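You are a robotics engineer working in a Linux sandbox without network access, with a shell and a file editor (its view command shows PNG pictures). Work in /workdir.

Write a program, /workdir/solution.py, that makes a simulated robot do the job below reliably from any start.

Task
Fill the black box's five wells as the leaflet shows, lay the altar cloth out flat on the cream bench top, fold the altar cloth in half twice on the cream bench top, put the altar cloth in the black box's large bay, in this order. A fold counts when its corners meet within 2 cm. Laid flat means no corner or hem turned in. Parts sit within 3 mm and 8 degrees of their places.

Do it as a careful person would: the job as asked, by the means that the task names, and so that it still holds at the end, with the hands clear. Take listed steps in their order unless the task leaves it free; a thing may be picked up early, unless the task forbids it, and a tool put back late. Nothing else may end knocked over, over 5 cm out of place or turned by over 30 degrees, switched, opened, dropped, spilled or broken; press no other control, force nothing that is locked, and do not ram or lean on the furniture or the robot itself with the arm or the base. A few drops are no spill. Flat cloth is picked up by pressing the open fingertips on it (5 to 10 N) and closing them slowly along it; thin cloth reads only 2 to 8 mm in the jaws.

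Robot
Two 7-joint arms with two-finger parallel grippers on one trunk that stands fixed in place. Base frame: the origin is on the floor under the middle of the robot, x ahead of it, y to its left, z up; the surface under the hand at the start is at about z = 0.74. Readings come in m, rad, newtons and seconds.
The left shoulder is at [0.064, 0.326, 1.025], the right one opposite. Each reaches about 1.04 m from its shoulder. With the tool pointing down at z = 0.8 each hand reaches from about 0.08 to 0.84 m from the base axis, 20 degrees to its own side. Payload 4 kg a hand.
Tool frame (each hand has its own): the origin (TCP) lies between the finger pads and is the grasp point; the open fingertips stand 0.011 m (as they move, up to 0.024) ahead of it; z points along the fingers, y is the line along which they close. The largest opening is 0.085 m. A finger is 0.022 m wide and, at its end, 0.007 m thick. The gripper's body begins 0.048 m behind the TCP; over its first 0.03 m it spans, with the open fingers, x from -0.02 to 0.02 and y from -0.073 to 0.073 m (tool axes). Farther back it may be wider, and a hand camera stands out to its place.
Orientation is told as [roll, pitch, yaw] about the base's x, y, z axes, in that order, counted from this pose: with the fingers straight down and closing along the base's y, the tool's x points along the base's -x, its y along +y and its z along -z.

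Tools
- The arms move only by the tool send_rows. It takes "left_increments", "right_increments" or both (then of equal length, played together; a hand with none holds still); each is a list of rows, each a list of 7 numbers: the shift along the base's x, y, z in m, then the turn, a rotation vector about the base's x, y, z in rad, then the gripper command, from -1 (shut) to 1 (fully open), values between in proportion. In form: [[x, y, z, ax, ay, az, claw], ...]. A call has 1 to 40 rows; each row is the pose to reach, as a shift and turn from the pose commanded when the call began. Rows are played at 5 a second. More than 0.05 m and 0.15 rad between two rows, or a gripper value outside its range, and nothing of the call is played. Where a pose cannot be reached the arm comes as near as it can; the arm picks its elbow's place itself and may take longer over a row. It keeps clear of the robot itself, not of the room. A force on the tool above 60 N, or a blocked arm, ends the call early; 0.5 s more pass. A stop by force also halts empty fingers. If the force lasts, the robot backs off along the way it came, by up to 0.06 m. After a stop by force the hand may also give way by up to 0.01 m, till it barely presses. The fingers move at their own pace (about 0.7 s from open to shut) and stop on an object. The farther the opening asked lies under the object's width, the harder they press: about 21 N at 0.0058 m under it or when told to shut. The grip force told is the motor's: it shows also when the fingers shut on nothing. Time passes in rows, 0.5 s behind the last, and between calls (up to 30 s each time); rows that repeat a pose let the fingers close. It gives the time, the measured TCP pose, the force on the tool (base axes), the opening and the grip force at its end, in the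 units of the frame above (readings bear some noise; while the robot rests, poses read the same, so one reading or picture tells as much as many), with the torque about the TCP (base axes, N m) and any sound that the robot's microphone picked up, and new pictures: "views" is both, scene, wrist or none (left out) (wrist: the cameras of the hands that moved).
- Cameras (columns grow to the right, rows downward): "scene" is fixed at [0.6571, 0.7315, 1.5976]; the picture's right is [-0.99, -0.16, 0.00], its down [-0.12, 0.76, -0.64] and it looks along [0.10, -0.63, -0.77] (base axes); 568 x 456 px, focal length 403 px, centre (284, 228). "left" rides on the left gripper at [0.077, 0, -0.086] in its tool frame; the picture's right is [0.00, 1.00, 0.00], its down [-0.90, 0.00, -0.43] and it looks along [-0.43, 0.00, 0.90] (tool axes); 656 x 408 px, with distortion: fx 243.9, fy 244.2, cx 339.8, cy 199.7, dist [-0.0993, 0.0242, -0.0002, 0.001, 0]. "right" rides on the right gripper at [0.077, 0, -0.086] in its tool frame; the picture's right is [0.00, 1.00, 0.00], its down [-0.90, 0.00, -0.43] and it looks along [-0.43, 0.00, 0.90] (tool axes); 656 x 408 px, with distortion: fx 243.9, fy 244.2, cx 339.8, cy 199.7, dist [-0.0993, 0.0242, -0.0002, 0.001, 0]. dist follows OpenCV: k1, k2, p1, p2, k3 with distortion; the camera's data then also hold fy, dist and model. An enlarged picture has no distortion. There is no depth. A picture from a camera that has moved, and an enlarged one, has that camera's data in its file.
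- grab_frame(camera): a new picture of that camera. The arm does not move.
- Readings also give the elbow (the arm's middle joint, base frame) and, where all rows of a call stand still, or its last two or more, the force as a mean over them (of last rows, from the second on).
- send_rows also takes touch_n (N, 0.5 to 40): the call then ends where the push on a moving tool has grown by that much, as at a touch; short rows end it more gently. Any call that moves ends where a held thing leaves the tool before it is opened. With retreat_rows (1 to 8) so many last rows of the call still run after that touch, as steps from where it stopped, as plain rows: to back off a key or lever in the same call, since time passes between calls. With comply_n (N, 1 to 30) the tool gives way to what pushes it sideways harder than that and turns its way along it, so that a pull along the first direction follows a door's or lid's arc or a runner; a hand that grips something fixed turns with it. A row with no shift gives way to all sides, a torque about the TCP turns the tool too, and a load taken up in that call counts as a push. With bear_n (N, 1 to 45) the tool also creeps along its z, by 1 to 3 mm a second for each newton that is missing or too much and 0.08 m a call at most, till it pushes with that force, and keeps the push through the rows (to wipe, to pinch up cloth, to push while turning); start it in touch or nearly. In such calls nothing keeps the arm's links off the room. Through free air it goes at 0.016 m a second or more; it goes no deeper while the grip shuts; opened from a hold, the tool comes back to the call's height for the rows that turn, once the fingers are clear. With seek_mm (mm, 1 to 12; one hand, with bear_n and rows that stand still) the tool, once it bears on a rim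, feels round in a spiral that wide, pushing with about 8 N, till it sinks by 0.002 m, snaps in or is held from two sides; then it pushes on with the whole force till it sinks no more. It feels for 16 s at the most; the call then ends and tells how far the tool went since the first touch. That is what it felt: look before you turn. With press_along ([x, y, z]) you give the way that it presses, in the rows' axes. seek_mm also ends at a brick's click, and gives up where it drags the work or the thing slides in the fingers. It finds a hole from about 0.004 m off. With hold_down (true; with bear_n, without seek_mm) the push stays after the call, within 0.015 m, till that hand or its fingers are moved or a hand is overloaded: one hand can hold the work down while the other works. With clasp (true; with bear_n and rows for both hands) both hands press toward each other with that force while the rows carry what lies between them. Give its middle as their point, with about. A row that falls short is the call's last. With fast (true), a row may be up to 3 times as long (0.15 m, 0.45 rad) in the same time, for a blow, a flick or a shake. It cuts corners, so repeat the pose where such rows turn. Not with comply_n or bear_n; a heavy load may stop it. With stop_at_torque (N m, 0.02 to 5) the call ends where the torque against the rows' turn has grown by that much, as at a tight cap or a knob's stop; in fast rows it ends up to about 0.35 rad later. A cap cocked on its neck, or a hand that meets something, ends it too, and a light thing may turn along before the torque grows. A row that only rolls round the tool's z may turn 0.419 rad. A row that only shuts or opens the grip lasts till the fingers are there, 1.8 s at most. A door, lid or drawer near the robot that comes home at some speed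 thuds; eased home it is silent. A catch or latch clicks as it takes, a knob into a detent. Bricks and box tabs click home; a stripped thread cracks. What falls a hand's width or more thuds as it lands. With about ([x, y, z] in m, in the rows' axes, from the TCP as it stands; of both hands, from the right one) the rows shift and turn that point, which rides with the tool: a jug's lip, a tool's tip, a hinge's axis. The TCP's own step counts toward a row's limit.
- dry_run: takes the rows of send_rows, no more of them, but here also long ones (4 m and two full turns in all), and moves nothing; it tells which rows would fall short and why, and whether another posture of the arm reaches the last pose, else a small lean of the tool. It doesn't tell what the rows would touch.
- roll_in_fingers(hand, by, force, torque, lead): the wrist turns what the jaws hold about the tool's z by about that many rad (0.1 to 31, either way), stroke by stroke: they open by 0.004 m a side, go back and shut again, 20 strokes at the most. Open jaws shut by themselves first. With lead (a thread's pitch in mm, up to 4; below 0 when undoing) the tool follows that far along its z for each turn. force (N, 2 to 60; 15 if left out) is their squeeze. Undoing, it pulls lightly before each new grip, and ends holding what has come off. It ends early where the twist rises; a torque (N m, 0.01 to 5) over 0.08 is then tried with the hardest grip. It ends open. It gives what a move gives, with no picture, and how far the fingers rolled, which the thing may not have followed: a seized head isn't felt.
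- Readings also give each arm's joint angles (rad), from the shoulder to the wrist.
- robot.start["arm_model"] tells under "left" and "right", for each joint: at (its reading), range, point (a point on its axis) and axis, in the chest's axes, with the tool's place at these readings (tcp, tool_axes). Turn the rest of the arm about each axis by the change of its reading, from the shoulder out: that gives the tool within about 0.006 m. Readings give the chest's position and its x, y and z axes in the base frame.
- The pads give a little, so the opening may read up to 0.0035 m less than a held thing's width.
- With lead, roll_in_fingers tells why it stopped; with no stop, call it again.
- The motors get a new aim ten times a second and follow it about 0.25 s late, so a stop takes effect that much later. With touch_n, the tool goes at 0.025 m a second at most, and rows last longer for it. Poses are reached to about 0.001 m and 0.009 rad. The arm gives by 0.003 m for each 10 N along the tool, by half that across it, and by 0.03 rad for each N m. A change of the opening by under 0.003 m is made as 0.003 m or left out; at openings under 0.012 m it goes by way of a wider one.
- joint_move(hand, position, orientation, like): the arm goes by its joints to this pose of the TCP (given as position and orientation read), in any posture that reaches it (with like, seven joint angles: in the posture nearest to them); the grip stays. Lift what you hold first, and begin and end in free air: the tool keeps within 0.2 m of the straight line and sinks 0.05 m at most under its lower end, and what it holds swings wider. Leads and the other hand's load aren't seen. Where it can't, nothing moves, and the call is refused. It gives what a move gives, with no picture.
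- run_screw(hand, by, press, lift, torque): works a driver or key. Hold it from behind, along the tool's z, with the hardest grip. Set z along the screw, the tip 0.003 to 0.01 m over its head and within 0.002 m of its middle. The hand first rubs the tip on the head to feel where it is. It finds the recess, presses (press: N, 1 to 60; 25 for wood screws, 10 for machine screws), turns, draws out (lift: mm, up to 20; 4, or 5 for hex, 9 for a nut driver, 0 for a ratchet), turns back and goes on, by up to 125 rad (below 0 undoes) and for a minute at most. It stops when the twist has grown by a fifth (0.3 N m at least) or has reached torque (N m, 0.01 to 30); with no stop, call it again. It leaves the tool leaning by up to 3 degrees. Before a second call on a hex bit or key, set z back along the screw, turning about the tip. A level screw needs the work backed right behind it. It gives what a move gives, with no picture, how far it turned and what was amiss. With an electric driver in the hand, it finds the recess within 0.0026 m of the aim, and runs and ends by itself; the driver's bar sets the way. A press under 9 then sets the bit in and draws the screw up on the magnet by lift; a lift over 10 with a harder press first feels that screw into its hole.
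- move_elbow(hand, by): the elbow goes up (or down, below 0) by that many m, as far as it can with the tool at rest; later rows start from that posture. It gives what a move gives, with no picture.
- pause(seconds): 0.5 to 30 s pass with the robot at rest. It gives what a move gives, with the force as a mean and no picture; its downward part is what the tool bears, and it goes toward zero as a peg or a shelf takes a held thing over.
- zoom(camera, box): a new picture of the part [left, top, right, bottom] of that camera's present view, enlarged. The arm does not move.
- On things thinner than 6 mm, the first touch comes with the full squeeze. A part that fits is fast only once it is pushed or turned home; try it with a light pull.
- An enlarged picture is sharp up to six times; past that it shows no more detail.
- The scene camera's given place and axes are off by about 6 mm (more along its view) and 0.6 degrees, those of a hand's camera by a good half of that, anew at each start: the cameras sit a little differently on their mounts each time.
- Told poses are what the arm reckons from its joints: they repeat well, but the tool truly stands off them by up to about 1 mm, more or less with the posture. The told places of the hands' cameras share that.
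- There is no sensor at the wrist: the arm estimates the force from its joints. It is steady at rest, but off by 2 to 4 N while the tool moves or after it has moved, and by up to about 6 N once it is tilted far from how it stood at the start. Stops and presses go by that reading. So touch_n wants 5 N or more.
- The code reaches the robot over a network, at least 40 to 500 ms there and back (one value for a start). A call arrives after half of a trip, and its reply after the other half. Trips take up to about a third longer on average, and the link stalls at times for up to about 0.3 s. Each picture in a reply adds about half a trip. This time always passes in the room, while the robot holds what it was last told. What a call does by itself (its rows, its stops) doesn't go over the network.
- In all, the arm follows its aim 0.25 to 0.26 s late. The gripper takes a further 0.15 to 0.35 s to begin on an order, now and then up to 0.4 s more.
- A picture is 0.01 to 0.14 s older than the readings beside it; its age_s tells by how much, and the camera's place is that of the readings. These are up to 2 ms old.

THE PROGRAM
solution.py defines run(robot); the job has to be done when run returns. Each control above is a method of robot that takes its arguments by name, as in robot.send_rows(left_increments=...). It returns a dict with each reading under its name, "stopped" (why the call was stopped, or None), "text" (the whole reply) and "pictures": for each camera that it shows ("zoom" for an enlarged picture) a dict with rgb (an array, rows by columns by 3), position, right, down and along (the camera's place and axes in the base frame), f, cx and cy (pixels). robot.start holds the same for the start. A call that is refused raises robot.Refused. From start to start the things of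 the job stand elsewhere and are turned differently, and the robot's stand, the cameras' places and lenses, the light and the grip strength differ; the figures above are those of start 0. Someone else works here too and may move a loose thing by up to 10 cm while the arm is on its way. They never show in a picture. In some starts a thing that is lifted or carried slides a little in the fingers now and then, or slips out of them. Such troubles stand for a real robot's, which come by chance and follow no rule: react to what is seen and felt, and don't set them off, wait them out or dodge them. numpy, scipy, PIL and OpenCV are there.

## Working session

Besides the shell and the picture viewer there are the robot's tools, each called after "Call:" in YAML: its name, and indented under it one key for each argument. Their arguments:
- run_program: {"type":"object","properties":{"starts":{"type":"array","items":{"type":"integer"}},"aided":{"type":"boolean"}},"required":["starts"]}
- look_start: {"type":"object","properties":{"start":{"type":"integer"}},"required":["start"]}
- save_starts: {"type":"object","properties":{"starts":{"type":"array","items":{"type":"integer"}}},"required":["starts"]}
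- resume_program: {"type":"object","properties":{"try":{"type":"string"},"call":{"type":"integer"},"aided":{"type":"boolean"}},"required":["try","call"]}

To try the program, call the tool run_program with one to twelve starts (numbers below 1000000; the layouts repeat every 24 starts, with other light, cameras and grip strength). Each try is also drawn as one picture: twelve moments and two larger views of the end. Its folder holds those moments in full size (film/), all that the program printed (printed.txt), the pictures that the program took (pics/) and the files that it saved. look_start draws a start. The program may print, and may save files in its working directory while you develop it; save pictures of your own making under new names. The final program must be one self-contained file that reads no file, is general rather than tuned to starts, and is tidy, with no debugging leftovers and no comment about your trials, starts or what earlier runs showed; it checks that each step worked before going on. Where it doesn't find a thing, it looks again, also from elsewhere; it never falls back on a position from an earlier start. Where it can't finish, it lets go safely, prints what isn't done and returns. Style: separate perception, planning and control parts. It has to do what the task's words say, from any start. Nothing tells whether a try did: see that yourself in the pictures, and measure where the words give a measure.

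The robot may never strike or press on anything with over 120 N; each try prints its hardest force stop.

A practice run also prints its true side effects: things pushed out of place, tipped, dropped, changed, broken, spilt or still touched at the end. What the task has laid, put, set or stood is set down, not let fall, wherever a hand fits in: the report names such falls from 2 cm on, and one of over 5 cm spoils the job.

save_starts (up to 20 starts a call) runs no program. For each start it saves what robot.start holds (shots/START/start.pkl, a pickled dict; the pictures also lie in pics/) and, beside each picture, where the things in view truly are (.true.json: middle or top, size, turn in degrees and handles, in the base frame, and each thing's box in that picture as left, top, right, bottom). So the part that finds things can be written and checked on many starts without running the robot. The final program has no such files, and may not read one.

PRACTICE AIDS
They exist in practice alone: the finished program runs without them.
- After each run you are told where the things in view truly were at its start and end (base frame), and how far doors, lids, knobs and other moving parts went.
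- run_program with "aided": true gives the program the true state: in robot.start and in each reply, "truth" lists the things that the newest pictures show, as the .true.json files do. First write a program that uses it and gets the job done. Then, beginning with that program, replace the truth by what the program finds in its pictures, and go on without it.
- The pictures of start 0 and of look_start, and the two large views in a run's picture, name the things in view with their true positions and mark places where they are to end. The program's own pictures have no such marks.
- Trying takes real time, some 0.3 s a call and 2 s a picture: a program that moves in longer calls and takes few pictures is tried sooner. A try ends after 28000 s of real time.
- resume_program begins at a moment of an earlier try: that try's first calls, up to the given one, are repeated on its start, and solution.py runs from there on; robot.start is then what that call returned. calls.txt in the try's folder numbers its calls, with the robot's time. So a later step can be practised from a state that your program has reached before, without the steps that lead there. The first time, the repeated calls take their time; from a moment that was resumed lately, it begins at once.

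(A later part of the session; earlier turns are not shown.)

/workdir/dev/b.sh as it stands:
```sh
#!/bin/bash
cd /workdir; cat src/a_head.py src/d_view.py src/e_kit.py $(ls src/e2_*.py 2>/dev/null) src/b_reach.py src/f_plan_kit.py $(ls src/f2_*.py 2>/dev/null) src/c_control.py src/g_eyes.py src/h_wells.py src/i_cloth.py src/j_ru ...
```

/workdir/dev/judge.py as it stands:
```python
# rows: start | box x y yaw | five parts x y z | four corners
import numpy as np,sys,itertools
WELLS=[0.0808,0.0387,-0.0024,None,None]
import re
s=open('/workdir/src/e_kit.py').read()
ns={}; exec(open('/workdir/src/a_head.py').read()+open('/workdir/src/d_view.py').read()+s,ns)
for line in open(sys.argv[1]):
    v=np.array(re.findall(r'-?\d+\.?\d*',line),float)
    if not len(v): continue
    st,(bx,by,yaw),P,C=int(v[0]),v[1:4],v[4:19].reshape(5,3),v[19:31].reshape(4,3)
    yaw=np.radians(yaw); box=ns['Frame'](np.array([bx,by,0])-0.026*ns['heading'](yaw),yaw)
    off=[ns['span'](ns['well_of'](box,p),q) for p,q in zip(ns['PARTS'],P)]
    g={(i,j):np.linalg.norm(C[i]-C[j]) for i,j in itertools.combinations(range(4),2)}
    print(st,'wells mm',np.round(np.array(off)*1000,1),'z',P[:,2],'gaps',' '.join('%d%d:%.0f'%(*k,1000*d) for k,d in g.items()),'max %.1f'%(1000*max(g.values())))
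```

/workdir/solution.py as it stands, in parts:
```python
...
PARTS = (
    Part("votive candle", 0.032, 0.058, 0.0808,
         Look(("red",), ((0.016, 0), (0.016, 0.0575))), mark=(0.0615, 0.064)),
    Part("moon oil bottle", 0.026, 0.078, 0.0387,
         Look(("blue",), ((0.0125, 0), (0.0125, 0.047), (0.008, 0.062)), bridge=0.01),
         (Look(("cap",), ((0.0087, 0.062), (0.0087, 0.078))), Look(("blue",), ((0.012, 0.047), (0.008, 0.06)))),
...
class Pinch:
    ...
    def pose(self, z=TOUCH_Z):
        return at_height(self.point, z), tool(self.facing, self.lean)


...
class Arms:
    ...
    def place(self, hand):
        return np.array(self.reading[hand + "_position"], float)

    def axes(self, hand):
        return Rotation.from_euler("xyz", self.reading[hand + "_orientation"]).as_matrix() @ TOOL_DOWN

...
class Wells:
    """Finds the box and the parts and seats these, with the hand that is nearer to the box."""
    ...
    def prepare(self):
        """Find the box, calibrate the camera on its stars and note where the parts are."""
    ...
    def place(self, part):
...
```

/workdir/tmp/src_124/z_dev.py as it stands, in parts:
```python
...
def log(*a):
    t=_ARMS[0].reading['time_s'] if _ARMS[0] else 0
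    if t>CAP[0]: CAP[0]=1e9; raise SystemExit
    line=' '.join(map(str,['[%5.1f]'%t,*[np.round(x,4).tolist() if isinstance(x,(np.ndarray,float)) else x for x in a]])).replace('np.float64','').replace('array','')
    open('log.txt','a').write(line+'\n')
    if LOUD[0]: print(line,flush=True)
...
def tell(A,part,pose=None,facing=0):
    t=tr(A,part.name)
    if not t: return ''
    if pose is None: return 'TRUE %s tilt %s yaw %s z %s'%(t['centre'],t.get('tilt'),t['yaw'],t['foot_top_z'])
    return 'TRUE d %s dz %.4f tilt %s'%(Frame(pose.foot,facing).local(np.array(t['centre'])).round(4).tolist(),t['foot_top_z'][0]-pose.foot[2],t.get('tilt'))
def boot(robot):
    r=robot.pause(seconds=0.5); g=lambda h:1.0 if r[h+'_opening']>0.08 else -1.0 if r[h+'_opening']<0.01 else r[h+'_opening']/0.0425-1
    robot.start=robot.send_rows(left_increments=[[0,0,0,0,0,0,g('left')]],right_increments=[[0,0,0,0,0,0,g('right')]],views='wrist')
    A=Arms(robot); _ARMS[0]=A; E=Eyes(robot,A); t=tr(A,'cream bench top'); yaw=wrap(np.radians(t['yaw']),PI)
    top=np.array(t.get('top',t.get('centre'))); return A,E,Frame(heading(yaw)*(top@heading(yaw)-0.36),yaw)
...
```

View /workdir/tmp/a.png

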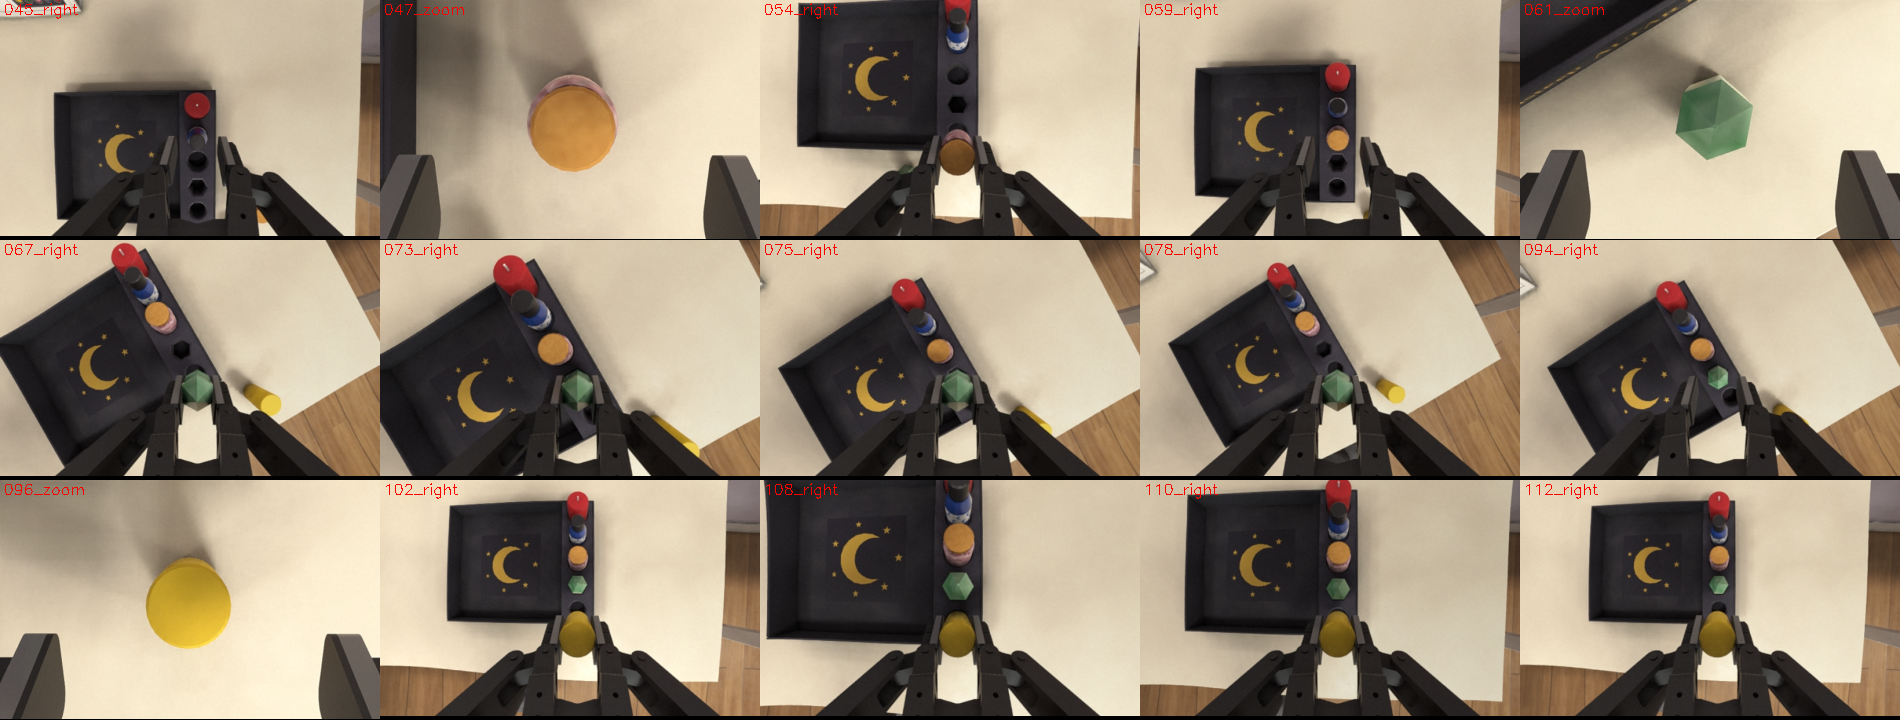

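```bash
cd /workdir && cp solution.py tmp/final_127.py && rm -rf tmp/src_127 && cp -r src tmp/src_127 && cat > dev/x3.py <<'E'
def run(robot):
    A,E,bench=boot(robot); W=Wells(A,E,bench); W.seated=set(PARTS[:2]); CAP[0]=A.reading['time_s']+125; LOUD[0]=True
    take=W.take
    def told_take(part,pose,grasp):
        log('take',part.name,'upright',pose.upright,'cos %.2f'%pose.axes[2,2],'raises',grasp.raises,tell(A,part))
        held=take(part,pose,grasp); log('held',held is not None); return held
    W.take=told_take
    W.prepare(); W.place(PARTS[2]); log('seated',tell(A,PARTS[2]))
E
bash dev/b.sh x3
```

```text
(no output)
```

Call:
resume_program:
  try: "126_start5406"
  call: 42
  aided: true

```text
start 5406: the program ran to its end; ended at 189 s after 63 calls; force stops 0; side effects: none; picture: runs/128_start5406/film.png
truly, at the start (base frame, m): altar kit box middle [0.712, -0.288, 0.757], turned -88.0 degrees; votive candle middle [0.562, -0.375, 0.769], turned -106.0 degrees; moon oil bottle middle [0.551, -0.239, 0.779], turned -92.0 degrees; rose salt jar middle [0.647, -0.486, 0.771], turned -102.0 degrees; jade point middle [0.563, -0.319, 0.776], turned -70.0 degrees; incense tube middle [0.564, -0.458, 0.772], turned -87.0 degrees; altar cloth middle [0.677, 0.299, 0.761], its own corners [[0.578, 0.373, 0.742], [0.596, 0.225, 0.741], [0.648, 0.178, 0.741], [0.799, 0.33, 0.741]], 33% lying open; cream bench top top [0.85, 0.0, 0.74], turned 180.0 degrees; black box's large bay top [0.711, -0.262, 0.744], turned -178.0 degrees
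truly, at the end (base frame, m): altar kit box middle [0.712, -0.288, 0.757], turned -88.0 degrees; votive candle middle [0.796, -0.391, 0.781], turned -156.0 degrees; moon oil bottle middle [0.754, -0.392, 0.791], turned -95.0 degrees; rose salt jar middle [0.713, -0.393, 0.783], turned -123.0 degrees; jade point middle [0.563, -0.319, 0.776], turned -70.0 degrees; incense tube middle [0.564, -0.458, 0.772], turned -87.0 degrees; altar cloth middle [0.677, 0.299, 0.761], its own corners [[0.578, 0.373, 0.742], [0.596, 0.225, 0.741], [0.648, 0.178, 0.741], [0.799, 0.33, 0.741]], 33% lying open; cream bench top top [0.85, 0.0, 0.74], turned 180.0 degrees; black box's large bay top [0.711, -0.262, 0.744], turned -178.0 degrees
p.True_, 0.0003), 'ince': ([0.565, -0.459], np.True_, 0.0004)}
[106.6] inspect rose salt jar [0.633, -0.4249, 0.74] True -> ([0.6393, -0.4581, 0.746], [-0.1, 0.53, 0.84], 0.0004) TRUE [0.634, -0.442, 0.773] tilt 35 yaw -102.0 z [0.737, 0.809]
[112.0] inspect rose salt jar [0.6393, -0.4581, 0.746] False -> ([0.639, -0.4571, 0.7459], [-0.1, 0.51, 0.85], 0.00043) TRUE [0.634, -0.442, 0.773] tilt 35 yaw -102.0 z [0.737, 0.809]
[112.0] take rose salt jar upright False cos 0.85 raises False TRUE [0.634, -0.442, 0.773] tilt 35 yaw -102.0 z [0.737, 0.809]
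[119.5] take [0.0005, 0.0011, -0.0006] room 0.0025
[121.2] grip 0.0296
[121.2] held True
[121.2] put on bench False [0.6407, -0.5104, 0.766] [-0.0006, -0.0058, -1.0]
[128.4] touch [0.0002, 0.0003, 0.0165] [-0.543, 1.035, -0.529, 1.175, 0.518, 1.061, -0.665] TRUE [0.64, -0.51, 0.773] tilt 34 yaw 124.0 z [0.737, 0.809]
[130.7] rest 1 [-0.543, 0.92, -0.548, 1.091, 0.452, 1.243, -0.614]
[140.4] inspect rose salt jar [0.6278, -0.4999, 0.7295] False -> ([0.6246, -0.5026, 0.7544], [0.72, -0.69, 0.02], 0.0006) TRUE [0.645, -0.525, 0.755] tilt 90 yaw -133.0 z [0.737, 0.772]
[145.5] inspect rose salt jar [0.6246, -0.5026, 0.7544] False -> ([0.6246, -0.5024, 0.7544], [0.72, -0.69, 0.0], 0.00053) TRUE [0.645, -0.525, 0.755] tilt 90 yaw -133.0 z [0.737, 0.772]
[145.5] take rose salt jar upright False cos 0.00 raises True TRUE [0.645, -0.525, 0.755] tilt 90 yaw -133.0 z [0.737, 0.772]
[151.1] take [0.0, 0.0003, -0.0005] room 0.0656
[152.8] grip 0.0292
[152.8] held True
[152.8] put on bench True [0.6321, -0.5182, 0.786] [0.6888, 0.708, -0.1558]
[161.7] touch [-0.0001, 0.0005, 0.0005] [-1.419, 1.941, -1.487, 1.33, 0.405, 0.836, 1.655] TRUE [0.64, -0.51, 0.771] tilt 0 yaw -123.0 z [0.74, 0.802]
[164.2] rest 2 [-1.513, 1.778, -1.52, 1.405, 0.335, 0.892, 1.545]
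[172.6] inspect rose salt jar [0.6401, -0.5095, 0.74] True -> ([0.6414, -0.5095, 0.74], [0.0, 0.0, 1.0], 5e-05) TRUE [0.64, -0.51, 0.771] tilt 0 yaw -123.0 z [0.74, 0.802]
[172.6] take rose salt jar upright True cos 1.00 raises False TRUE [0.64, -0.51, 0.771] tilt 0 yaw -123.0 z [0.74, 0.802]
[176.7] take [-0.0002, 0.0001, -0.0006] room 0.0238
[178.4] grip 0.0296
[178.4] held True
[186.4] insert 0 0.0001 [-1.2, -0.4, 0.8] TRUE [0.713, -0.393, 0.783] tilt 0 yaw -123.0 z [0.752, 0.814]
[188.6] SEATED rose salt jar [0.7142, -0.393, 0.752] TRUE [0.713, -0.393, 0.783] tilt 0 yaw -123.0 z [0.752, 0.814]
[188.6] seated TRUE [0.713, -0.393, 0.783] tilt 0 yaw -123.0 z [0.752, 0.814]
```

```bash
cd /workdir && cp tmp/final_127.py solution.py
```

```text
(no output)
```

Call:
run_program:
  starts: [7216,7217,7218,7219,7220,7221,7222,7223,7224,7225]

```text
start 7216: the program ran to its end; ended at 357 s after 188 calls; force stops 0; side effects: none; picture: runs/129_start7216/film.png
truly, at the start (base frame, m): altar kit box middle [0.387, -0.71, 0.757], turned -116.0 degrees; votive candle middle [0.175, -0.656, 0.769], turned -153.0 degrees; moon oil bottle middle [0.322, -0.527, 0.779], turned -107.0 degrees; rose salt jar middle [0.191, -0.828, 0.771], turned -146.0 degrees; jade point middle [0.23, -0.593, 0.776], turned -116.0 degrees; incense tube middle [0.154, -0.755, 0.772], turned -102.0 degrees; altar cloth middle [0.761, -0.267, 0.761], its own corners [[0.743, -0.145, 0.742], [0.652, -0.262, 0.741], [0.655, -0.333, 0.741], [0.869, -0.331, 0.741]], 33% lying open; cream bench top top [0.672, -0.601, 0.74], turned 135.0 degrees; black box's large bay top [0.399, -0.687, 0.744], turned 154.0 degrees
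truly, at the end (base frame, m): altar kit box middle [0.389, -0.706, 0.757], turned -117.0 degrees; votive candle middle [0.414, -0.836, 0.781], turned -154.0 degrees; moon oil bottle middle [0.376, -0.817, 0.791], turned 112.0 degrees; rose salt jar middle [0.34, -0.799, 0.783], turned -146.0 degrees; jade point middle [0.303, -0.78, 0.788], turned -146.0 degrees; incense tube middle [0.268, -0.763, 0.784], turned -103.0 degrees; altar cloth middle [0.399, -0.68, 0.748], its own corners [[0.303, -0.715, 0.747], [0.302, -0.72, 0.747], [0.303, -0.719, 0.753], [0.302, -0.715, 0.745]], 27% lying open; cream bench top top [0.672, -0.601, 0.74], turned 135.0 degrees; black box's large bay top [0.4, -0.683, 0.744], turned 153.0 degrees
The job is done.

start 7217: the program ran to its end; ended at 344 s after 172 calls; force stops 0; side effects: none; picture: runs/129_start7217/film.png
truly, at the start (base frame, m): altar kit box middle [0.752, -0.328, 0.757], turned -90.0 degrees; votive candle middle [0.605, -0.308, 0.769], turned -76.0 degrees; moon oil bottle middle [0.596, -0.243, 0.779], turned -86.0 degrees; rose salt jar middle [0.722, -0.507, 0.771], turned -51.0 degrees; jade point middle [0.658, -0.159, 0.776], turned -95.0 degrees; incense tube middle [0.607, -0.438, 0.772], turned -78.0 degrees; altar cloth middle [0.727, 0.349, 0.761], its own corners [[0.628, 0.423, 0.742], [0.646, 0.276, 0.741], [0.698, 0.228, 0.741], [0.849, 0.38, 0.741]], 33% lying open; cream bench top top [0.9, 0.05, 0.74], turned -180.0 degrees; black box's large bay top [0.752, -0.302, 0.744], turned 180.0 degrees
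truly, at the end (base frame, m): altar kit box middle [0.751, -0.326, 0.757], turned -90.0 degrees; votive candle middle [0.832, -0.431, 0.781], turned -106.0 degrees; moon oil bottle middle [0.789, -0.431, 0.791], turned -86.0 degrees; rose salt jar middle [0.749, -0.431, 0.783], turned -51.0 degrees; jade point middle [0.708, -0.431, 0.788], turned 180.0 degrees; incense tube middle [0.668, -0.43, 0.784], turned -78.0 degrees; altar cloth middle [0.749, -0.297, 0.748], its own corners [[0.681, -0.373, 0.746], [0.681, -0.377, 0.747], [0.682, -0.37, 0.753], [0.683, -0.376, 0.745]], 26% lying open; cream bench top top [0.9, 0.05, 0.74], turned -180.0 degrees; black box's large bay top [0.751, -0.3, 0.744], turned 180.0 degrees
The job is done.

start 7218: the program ran to its end; ended at 362 s after 187 calls; force stops 0; side effects: none; picture: runs/129_start7218/film.png
truly, at the start (base frame, m): altar kit box middle [0.697, -0.356, 0.757], turned -89.0 degrees; votive candle middle [0.549, -0.37, 0.769], turned -88.0 degrees; moon oil bottle middle [0.559, -0.249, 0.779], turned -94.0 degrees; rose salt jar middle [0.642, -0.544, 0.771], turned -111.0 degrees; jade point middle [0.553, -0.32, 0.776], turned -73.0 degrees; incense tube middle [0.53, -0.446, 0.772], turned -58.0 degrees; altar cloth middle [0.677, 0.299, 0.761], its own corners [[0.578, 0.373, 0.742], [0.596, 0.225, 0.741], [0.648, 0.178, 0.741], [0.799, 0.33, 0.741]], 33% lying open; cream bench top top [0.85, 0.0, 0.74], turned 180.0 degrees; black box's large bay top [0.697, -0.33, 0.744], turned -179.0 degrees
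truly, at the end (base frame, m): altar kit box middle [0.698, -0.357, 0.757], turned -89.0 degrees; votive candle middle [0.78, -0.46, 0.781], turned -124.0 degrees; moon oil bottle middle [0.738, -0.462, 0.791], turned -84.0 degrees; rose salt jar middle [0.697, -0.462, 0.783], turned -111.0 degrees; jade point middle [0.656, -0.463, 0.788], turned -119.0 degrees; incense tube middle [0.617, -0.464, 0.784], turned -58.0 degrees; altar cloth middle [0.695, -0.329, 0.748], its own corners [[0.629, -0.408, 0.747], [0.633, -0.414, 0.747], [0.631, -0.403, 0.75], [0.629, -0.41, 0.745]], 26% lying open; cream bench top top [0.85, 0.0, 0.74], turned 180.0 degrees; black box's large bay top [0.697, -0.331, 0.744], turned -179.0 degrees
The job is done.

start 7219: the program ran to its end; ended at 404 s after 185 calls; force stops 0; side effects: none; picture: runs/129_start7219/film.png
truly, at the start (base frame, m): altar kit box middle [0.701, -0.386, 0.757], turned -84.0 degrees; votive candle middle [0.539, -0.384, 0.769], turned -107.0 degrees; moon oil bottle middle [0.603, -0.153, 0.779], turned -57.0 degrees; rose salt jar middle [0.532, -0.523, 0.771], turned -93.0 degrees; jade point middle [0.549, -0.309, 0.776], turned -73.0 degrees; incense tube middle [0.522, -0.435, 0.772], turned -96.0 degrees; altar cloth middle [0.677, 0.299, 0.761], its own corners [[0.578, 0.373, 0.742], [0.596, 0.225, 0.741], [0.648, 0.178, 0.741], [0.799, 0.33, 0.741]], 33% lying open; cream bench top top [0.85, 0.0, 0.74], turned 180.0 degrees; black box's large bay top [0.698, -0.36, 0.744], turned -174.0 degrees
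truly, at the end (base frame, m): altar kit box middle [0.702, -0.386, 0.757], turned -84.0 degrees; votive candle middle [0.794, -0.482, 0.781], turned -166.0 degrees; moon oil bottle middle [0.752, -0.486, 0.791], turned -56.0 degrees; rose salt jar middle [0.711, -0.491, 0.783], turned -94.0 degrees; jade point middle [0.67, -0.495, 0.788], turned -114.0 degrees; incense tube middle [0.631, -0.499, 0.784], turned -96.0 degrees; altar cloth middle [0.695, -0.357, 0.748], its own corners [[0.64, -0.444, 0.747], [0.642, -0.445, 0.747], [0.637, -0.437, 0.752], [0.641, -0.446, 0.745]], 27% lying open; cream bench top top [0.85, 0.0, 0.74], turned 180.0 degrees; black box's large bay top [0.699, -0.36, 0.744], turned -174.0 degrees
The job is done.

start 7220: the program ran to its end; ended at 381 s after 203 calls; force stops 0; side effects: none; picture: runs/129_start7220/film.png
truly, at the start (base frame, m): altar kit box middle [0.765, -0.293, 0.757], turned -91.0 degrees; votive candle middle [0.615, -0.321, 0.769], turned -114.0 degrees; moon oil bottle middle [0.582, -0.135, 0.779], turned -119.0 degrees; rose salt jar middle [0.604, -0.476, 0.771], turned -101.0 degrees; jade point middle [0.593, -0.264, 0.776], turned -79.0 degrees; incense tube middle [0.589, -0.385, 0.772], turned -108.0 degrees; altar cloth middle [0.727, 0.349, 0.761], its own corners [[0.628, 0.423, 0.742], [0.646, 0.275, 0.741], [0.698, 0.228, 0.741], [0.849, 0.38, 0.741]], 33% lying open; cream bench top top [0.9, 0.05, 0.74], turned 180.0 degrees; black box's large bay top [0.765, -0.267, 0.744], turned 179.0 degrees
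truly, at the end (base frame, m): altar kit box middle [0.766, -0.292, 0.757], turned -91.0 degrees; votive candle middle [0.844, -0.399, 0.781], turned -151.0 degrees; moon oil bottle middle [0.802, -0.398, 0.791], turned -120.0 degrees; rose salt jar middle [0.761, -0.397, 0.783], turned -101.0 degrees; jade point middle [0.72, -0.396, 0.788], turned -62.0 degrees; incense tube middle [0.681, -0.395, 0.784], turned -107.0 degrees; altar cloth middle [0.767, -0.261, 0.749], its own corners [[0.697, -0.334, 0.747], [0.702, -0.34, 0.747], [0.7, -0.332, 0.753], [0.695, -0.337, 0.745]], 27% lying open; cream bench top top [0.9, 0.05, 0.74], turned 180.0 degrees; black box's large bay top [0.766, -0.266, 0.744], turned 179.0 degrees
The job is done.

start 7221: the program ran to its end; ended at 366 s after 182 calls; force stops 0; side effects: none; picture: runs/129_start7221/film.png
truly, at the start (base frame, m): altar kit box middle [0.765, -0.282, 0.757], turned -92.0 degrees; votive candle middle [0.607, -0.344, 0.769], turned -88.0 degrees; moon oil bottle middle [0.574, -0.158, 0.779], turned -84.0 degrees; rose salt jar middle [0.713, -0.532, 0.771], turned -72.0 degrees; jade point middle [0.581, -0.259, 0.776], turned -80.0 degrees; incense tube middle [0.616, -0.422, 0.772], turned -89.0 degrees; altar cloth middle [0.727, 0.349, 0.761], its own corners [[0.628, 0.423, 0.742], [0.646, 0.275, 0.741], [0.698, 0.228, 0.741], [0.849, 0.38, 0.741]], 33% lying open; cream bench top top [0.9, 0.05, 0.74], turned 180.0 degrees; black box's large bay top [0.766, -0.256, 0.744], turned 178.0 degrees
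truly, at the end (base frame, m): altar kit box middle [0.765, -0.283, 0.757], turned -92.0 degrees; votive candle middle [0.842, -0.391, 0.781], turned -87.0 degrees; moon oil bottle middle [0.8, -0.389, 0.791], turned -83.0 degrees; rose salt jar middle [0.759, -0.388, 0.783], turned -73.0 degrees; jade point middle [0.718, -0.386, 0.788], turned -63.0 degrees; incense tube middle [0.679, -0.385, 0.784], turned -89.0 degrees; altar cloth middle [0.767, -0.256, 0.748], its own corners [[0.695, -0.33, 0.747], [0.696, -0.333, 0.748], [0.695, -0.33, 0.752], [0.697, -0.33, 0.745]], 27% lying open; cream bench top top [0.9, 0.05, 0.74], turned 180.0 degrees; black box's large bay top [0.766, -0.257, 0.744], turned 178.0 degrees
The job is done.

start 7222: the program ran to its end; ended at 343 s after 175 calls; force stops 0; side effects: none; picture: runs/129_start7222/film.png
truly, at the start (base frame, m): altar kit box middle [0.749, -0.249, 0.757], turned -92.0 degrees; votive candle middle [0.585, -0.2, 0.769], turned -75.0 degrees; moon oil bottle middle [0.6, -0.142, 0.779], turned -109.0 degrees; rose salt jar middle [0.595, -0.387, 0.771], turned -60.0 degrees; jade point middle [0.632, -0.057, 0.776], turned -61.0 degrees; incense tube middle [0.599, -0.322, 0.772], turned -101.0 degrees; altar cloth middle [0.727, 0.449, 0.761], its own corners [[0.628, 0.523, 0.742], [0.646, 0.375, 0.741], [0.698, 0.328, 0.741], [0.849, 0.48, 0.741]], 33% lying open; cream bench top top [0.9, 0.15, 0.74], turned 180.0 degrees; black box's large bay top [0.75, -0.223, 0.744], turned 178.0 degrees
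truly, at the end (base frame, m): altar kit box middle [0.749, -0.251, 0.757], turned -92.0 degrees; votive candle middle [0.827, -0.358, 0.781], turned -85.0 degrees; moon oil bottle middle [0.785, -0.357, 0.791], turned -109.0 degrees; rose salt jar middle [0.743, -0.355, 0.783], turned -60.0 degrees; jade point middle [0.703, -0.354, 0.788], turned -61.0 degrees; incense tube middle [0.664, -0.353, 0.784], turned -102.0 degrees; altar cloth middle [0.741, -0.224, 0.747], its own corners [[0.669, -0.299, 0.747], [0.676, -0.304, 0.747], [0.674, -0.293, 0.752], [0.669, -0.302, 0.745]], 26% lying open; cream bench top top [0.9, 0.15, 0.74], turned 180.0 degrees; black box's large bay top [0.75, -0.225, 0.744], turned 178.0 degrees
The job is done.

start 7223: the program ran to its end; ended at 368 s after 179 calls; force stops 0; side effects: none; picture: runs/129_start7223/film.png
truly, at the start (base frame, m): altar kit box middle [0.749, -0.297, 0.757], turned -95.0 degrees; votive candle middle [0.575, -0.327, 0.769], turned -93.0 degrees; moon oil bottle middle [0.652, -0.113, 0.779], turned -79.0 degrees; rose salt jar middle [0.708, -0.51, 0.771], turned -103.0 degrees; jade point middle [0.595, -0.278, 0.776], turned -70.0 degrees; incense tube middle [0.572, -0.376, 0.772], turned -98.0 degrees; altar cloth middle [0.727, 0.349, 0.761], its own corners [[0.628, 0.423, 0.742], [0.646, 0.275, 0.741], [0.698, 0.228, 0.741], [0.849, 0.38, 0.741]], 33% lying open; cream bench top top [0.9, 0.05, 0.74], turned 180.0 degrees; black box's large bay top [0.751, -0.271, 0.744], turned 175.0 degrees
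truly, at the end (base frame, m): altar kit box middle [0.75, -0.298, 0.757], turned -95.0 degrees; votive candle middle [0.821, -0.41, 0.781], turned 178.0 degrees; moon oil bottle middle [0.779, -0.406, 0.791], turned -79.0 degrees; rose salt jar middle [0.738, -0.403, 0.783], turned -106.0 degrees; jade point middle [0.698, -0.399, 0.788], turned -65.0 degrees; incense tube middle [0.659, -0.396, 0.784], turned -99.0 degrees; altar cloth middle [0.749, -0.272, 0.748], its own corners [[0.677, -0.347, 0.747], [0.68, -0.348, 0.747], [0.677, -0.344, 0.752], [0.678, -0.347, 0.745]], 27% lying open; cream bench top top [0.9, 0.05, 0.74], turned 180.0 degrees; black box's large bay top [0.752, -0.272, 0.744], turned 175.0 degrees
The job is done.

start 7224: the program ran to its end; ended at 420 s after 215 calls; force stops 0; side effects: none; picture: runs/129_start7224/film.png
truly, at the start (base frame, m): altar kit box middle [0.764, -0.326, 0.757], turned -80.0 degrees; votive candle middle [0.598, -0.156, 0.769], turned -80.0 degrees; moon oil bottle middle [0.568, -0.052, 0.779], turned -102.0 degrees; rose salt jar middle [0.571, -0.429, 0.771], turned -62.0 degrees; jade point middle [0.527, -0.104, 0.776], turned -60.0 degrees; incense tube middle [0.57, -0.297, 0.772], turned -113.0 degrees; altar cloth middle [0.677, 0.399, 0.761], its own corners [[0.578, 0.473, 0.742], [0.596, 0.326, 0.741], [0.648, 0.278, 0.741], [0.799, 0.43, 0.741]], 33% lying open; cream bench top top [0.85, 0.1, 0.74], turned -180.0 degrees; black box's large bay top [0.76, -0.3, 0.744], turned -170.0 degrees
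truly, at the end (base frame, m): altar kit box middle [0.764, -0.327, 0.757], turned -80.0 degrees; votive candle middle [0.863, -0.416, 0.781], turned -79.0 degrees; moon oil bottle middle [0.822, -0.423, 0.791], turned -160.0 degrees; rose salt jar middle [0.781, -0.431, 0.783], turned -65.0 degrees; jade point middle [0.74, -0.438, 0.788], turned -49.0 degrees; incense tube middle [0.702, -0.446, 0.784], turned -113.0 degrees; altar cloth middle [0.758, -0.3, 0.748], its own corners [[0.703, -0.387, 0.747], [0.707, -0.39, 0.747], [0.702, -0.383, 0.752], [0.703, -0.39, 0.745]], 27% lying open; cream bench top top [0.85, 0.1, 0.74], turned -180.0 degrees; black box's large bay top [0.76, -0.302, 0.744], turned -170.0 degrees
The job is done.

start 7225: the program ran to its end; ended at 399 s after 195 calls; force stops 0; side effects: none; picture: runs/129_start7225/film.png
truly, at the start (base frame, m): altar kit box middle [0.776, -0.287, 0.757], turned -93.0 degrees; votive candle middle [0.584, -0.337, 0.769], turned -88.0 degrees; moon oil bottle middle [0.59, -0.275, 0.779], turned -99.0 degrees; rose salt jar middle [0.645, -0.513, 0.771], turned -117.0 degrees; jade point middle [0.601, -0.149, 0.776], turned -100.0 degrees; incense tube middle [0.604, -0.386, 0.772], turned -84.0 degrees; altar cloth middle [0.727, 0.349, 0.761], its own corners [[0.628, 0.423, 0.742], [0.646, 0.275, 0.741], [0.698, 0.228, 0.741], [0.849, 0.38, 0.741]], 33% lying open; cream bench top top [0.9, 0.05, 0.74], turned 180.0 degrees; black box's large bay top [0.778, -0.261, 0.744], turned 177.0 degrees
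truly, at the end (base frame, m): altar kit box middle [0.777, -0.287, 0.757], turned -93.0 degrees; votive candle middle [0.852, -0.396, 0.781], turned 2.0 degrees; moon oil bottle middle [0.811, -0.394, 0.791], turned -99.0 degrees; rose salt jar middle [0.769, -0.392, 0.783], turned -117.0 degrees; jade point middle [0.729, -0.39, 0.788], turned -123.0 degrees; incense tube middle [0.689, -0.388, 0.784], turned -83.0 degrees; altar cloth middle [0.772, -0.261, 0.747], its own corners [[0.7, -0.336, 0.747], [0.704, -0.338, 0.747], [0.703, -0.328, 0.753], [0.699, -0.34, 0.745]], 27% lying open; cream bench top top [0.9, 0.05, 0.74], turned 180.0 degrees; black box's large bay top [0.779, -0.261, 0.744], turned 177.0 degrees
The job is done.
```

```bash
cd /workdir && cat > tmp/r129.txt <<'E'
5406 0.713 -0.287 -88 0.799 -0.388 0.781 0.757 -0.39 0.791 0.716 -0.392 0.783 0.675 -0.394 0.788 0.636 -0.395 0.784 [0.646, -0.339, 0.747], [0.651, -0.344, 0.746], [0.648, -0.338, 0.753], [0.646, -0.34, 0.745]
7216 0.389 -0.706 -117 0.414 -0.836 0.781 0.376 -0.817 0.791 0.34 -0.799 0.783 0.303 -0.78 0.788 0.268 -0.763 0.784 [0.303, -0.715, 0.747], [0.302, -0.72, 0.747], [0.303, -0.719, 0.753], [0.302, -0.715, 0.745]
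7217 0.751 -0.326 -90 0.832 -0.431 0.781 0.789 -0.431 0.791 0.749 -0.431 0.783 0.708 -0.431 0.788 0.668 -0.43 0.784 [0.681, -0.373, 0.746], [0.681, -0.377, 0.747], [0.682, -0.37, 0.753], [0.683, -0.376, 0.745]
7218 0.698 -0.357 -89 0.78 -0.46 0.781 0.738 -0.462 0.791 0.697 -0.462 0.783 0.656 -0.463 0.788 0.617 -0.464 0.784 [0.629, -0.408, 0.747], [0.633, -0.414, 0.747], [0.631, -0.403, 0.75], [0.629, -0.41, 0.745]
7219 0.702 -0.386 -84 0.794 -0.482 0.781 0.752 -0.486 0.791 0.711 -0.491 0.783 0.67 -0.495 0.788 0.631 -0.499 0.784 [0.64, -0.444, 0.747], [0.642, -0.445, 0.747], [0.637, -0.437, 0.752], [0.641, -0.446, 0.745]
7220 0.766 -0.292 -91 0.844 -0.399 0.781 0.802 -0.398 0.791 0.761 -0.397 0.783 0.72 -0.396 0.788 0.681 -0.395 0.784 [0.697, -0.334, 0.747], [0.702, -0.34, 0.747], [0.7, -0.332, 0.753], [0.695, -0.337, 0.745]
7221 0.765 -0.283 -92 0.842 -0.391 0.781 0.8 -0.389 0.791 0.759 -0.388 0.783 0.718 -0.386 0.788 0.679 -0.385 0.784 [0.695, -0.33, 0.747], [0.696, -0.333, 0.748], [0.695, -0.33, 0.752], [0.697, -0.33, 0.745]
7222 0.749 -0.251 -92 0.827 -0.358 0.781 0.785 -0.357 0.791 0.743 -0.355 0.783 0.703 -0.354 0.788 0.664 -0.353 0.784 [0.669, -0.299, 0.747], [0.676, -0.304, 0.747], [0.674, -0.293, 0.752], [0.669, -0.302, 0.745]
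7223 0.75 -0.298 -95 0.821 -0.41 0.781 0.779 -0.406 0.791 0.738 -0.403 0.783 0.698 -0.399 0.788 0.659 -0.396 0.784 [0.677, -0.347, 0.747], [0.68, -0.348, 0.747], [0.677, -0.344, 0.752], [0.678, -0.347, 0.745]
7224 0.764 -0.327 -80 0.863 -0.416 0.781 0.822 -0.423 0.791 0.781 -0.431 0.783 0.74 -0.438 0.788 0.702 -0.446 0.784 [0.703, -0.387, 0.747], [0.707, -0.39, 0.747], [0.702, -0.383, 0.752], [0.703, -0.39, 0.745]
7225 0.777 -0.287 -93 0.852 -0.396 0.781 0.811 -0.394 0.791 0.769 -0.392 0.783 0.729 -0.39 0.788 0.689 -0.388 0.784 [0.7, -0.336, 0.747], [0.704, -0.338, 0.747], [0.703, -0.328, 0.753], [0.699, -0.34, 0.745]
E
python3 dev/judge.py tmp/r129.txt; python3 dev/stages.py 129 0 5 a; python3 dev/stages.py 129 5 10 b
for d in runs/129_start*; do echo "$d $(awk '{c=substr($4,1,1); if($4=="send_rows")c="."; printf "%s",c}' $d/calls.txt)"; done; cmp solution.py tmp/final_127.py && cmp solution.py runs/129_start7225/solution.py && echo final-in-place; grep -nE "open\(|truth|DEV|pickle" solution.py
```

```text
5406 wells mm [1.9 1.8 1.7 1.7 1.7] z [0.781 0.791 0.783 0.788 0.784] gaps 01:7 02:6 03:2 12:10 13:6 23:8 max 9.7
7216 wells mm [0.7 0.2 1.  0.3 0.9] z [0.781 0.791 0.783 0.788 0.784] gaps 01:5 02:7 03:2 12:6 13:5 23:9 max 9.0
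7217 wells mm [0.2 0.7 0.4 0.3 1.2] z [0.781 0.791 0.783 0.788 0.784] gaps 01:4 02:8 03:4 12:9 13:3 23:10 max 10.0
7218 wells mm [0.8 0.9 0.4 0.6 0.7] z [0.781 0.791 0.783 0.788 0.784] gaps 01:7 02:6 03:3 12:12 13:6 23:9 max 11.6
7219 wells mm [0.7 0.7 0.5 0.1 0. ] z [0.781 0.791 0.783 0.788 0.784] gaps 01:2 02:9 03:3 12:11 13:2 23:12 max 12.1
7220 wells mm [1.1 0.9 0.8 0.9 1. ] z [0.781 0.791 0.783 0.788 0.784] gaps 01:8 02:7 03:4 12:10 13:8 23:11 max 10.7
7221 wells mm [0.3 0.3 0.2 0.4 0.1] z [0.781 0.791 0.783 0.788 0.784] gaps 01:3 02:5 03:3 12:5 13:4 23:7 max 7.3
7222 wells mm [1.2 1.  0.9 1.  1. ] z [0.781 0.791 0.783 0.788 0.784] gaps 01:9 02:9 03:4 12:12 13:8 23:12 max 12.4
7223 wells mm [0.5 0.4 0.8 0.3 0.6] z [0.781 0.791 0.783 0.788 0.784] gaps 01:3 02:6 03:2 12:7 13:3 23:8 max 7.7
7224 wells mm [1.3 1.8 1.1 0.4 1.6] z [0.781 0.791 0.783 0.788 0.784] gaps 01:5 02:6 03:4 12:10 13:4 23:10 max 9.9
7225 wells mm [0.2 0.9 0.3 0.8 0.5] z [0.781 0.791 0.783 0.788 0.784] gaps 01:4 02:10 03:5 12:12 13:6 23:15 max 15.0
tart7216 [0.31, 0.68, 0.9, 0.96, 0.96, 0.93, 0.5, 0.47, 0.25, 0.26, 0.27]
tart7217 [0.34, 0.67, 0.97, 1.0, 0.96, 0.51, 0.48, 0.26, 0.27, 0.27]
tart7218 [0.32, 0.66, 0.94, 0.9, 0.97, 1.01, 0.98, 0.52, 0.49, 0.27, 0.27, 0.28]
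tart7219 [0.31, 0.65, 0.96, 0.97, 0.94, 0.5, 0.48, 0.26, 0.26, 0.26]
tart7220 [0.34, 0.7, 0.99, 1.01, 0.98, 0.52, 0.5, 0.27, 0.28, 0.28]
tart7221 [0.32, 0.63, 0.92, 0.94, 0.95, 0.92, 0.49, 0.47, 0.25, 0.25, 0.26]
tart7222 [0.35, 0.33, 0.66, 0.83, 0.97, 0.94, 0.5, 0.48, 0.26, 0.26, 0.27]
tart7223 [0.32, 0.62, 0.92, 0.95, 0.96, 0.93, 0.49, 0.47, 0.25, 0.25, 0.26]
tart7224 [0.32, 0.66, 0.83, 0.83, 0.94, 0.93, 0.92, 0.48, 0.47, 0.25, 0.25, 0.26]
tart7225 [0.34, 0.66, 0.98, 1.0, 0.97, 0.51, 0.49, 0.26, 0.26, 0.27]
runs/129_start7216 jj.g.g.g.z....g...g.z....g.....g.z....g.....g.z....g.....g.z....g...g.g.g.........g.gj.g.gz.d....gz.d....gz.d....gz.d....gz.d....gz....gd..jj.gz.d....gz....gd..j.gz.g.d....gz....g..j.gzg..
runs/129_start7217 jj.g.g.g.z....g.....g.z....g.....g.z....g.....g.z....g.....g.z....g.....g.gj.g.gz.d....gz.d....gz.d....gz.d....gz....gd..jj.gz.d....gz.g....gd..j.gz.g.d....gz....g..j.gzg..
runs/129_start7218 jj.g.g.g.z....g.....g.z....g.....g.z....g.....g.z....g.....g.z....g....g.gj.g.gz.d....gz.d....gz.d....gz.d....gz.d....gz.d....gz....gd..jj.gz.d....gz.g....gd..j.gz.g.d....gz....g..j.gzg..
runs/129_start7219 jj.g.g.g.z....g.....g.z....g.....g.z....g...g.z....g....g.g.g...........g.z....g.....g.gj.g.gz.d....gz.d....gz.d....gz.d....gz....gd..jj.gz.d....gz.g....gd..j.gz.g.d....gz....g..j.gzg..
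runs/129_start7220 jj.g.g.g.z....g.....g.z....g.....g.z....g.....g.z....g....g.g.g...........g.z....g....g.g.g............g.gj.g.gz.d....gz.d....gz.d....gz.d....gz....gd..jj.gz.d....gz.g....gd..j.gz.g.d....gz....g..j.gzg..
runs/129_start7221 jj.g.g.g.z....g.....g.z....g.....g.z....g.....g.z....g...g.z....g.....g.gj.g.gz.d....gz.d....gz.d....gz.d....gz.d....gz....gd..jj.gz.d....gz.g....gd..j.gz.g.d.....jj.gz....g..j.gzg..
runs/129_start7222 jj.g.g.g.z....g.....g.z....g.....g.z....g.....g.z....g.....g.z....g.....g.gj.g.gz.gz.d....gz.d....gz.d....gz.d....gz....gd..jj.gz.d....gz.g....gd..j.gz.g.d....gz....g..j.gzg..
runs/129_start7223 jj.g.g.g.z....g.....g.z....g.....g.z....g....g.z....g.....g.z....g.....g.gj.g.gz.d....gz.d....gz.d....gz.d....gz.d....gz....gd..jj.gz.d....gz.g....gd..j.gz.g.d....gz....g..j.gzg..
runs/129_start7224 jj.g.g.g.z....g.....g.z.....j.g.z....g.....g.z....g.....g.z....g.....g.z....g....g.g.g.........g.gj.g.gz.d....gz.d.....jj.gz.d....gz.d....gz.d....gz.d....gz....gd..jj.gz.d....gz.g....gd..j.gz.g.d....gz....g..j.gzg..
runs/129_start7225 jj.g.g.g.z....g.....g.z....g.....g.z....g.....g.z....g.....g.z....g....g.g.g...........g.gj.g.gz.d....gz.d....gz.d....gz.d....gz....gd..jj.gz.d.....jj.gz.g....gd..j.gz.g.d.....jj.gz....g..j.gzg..
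final-in-place
```

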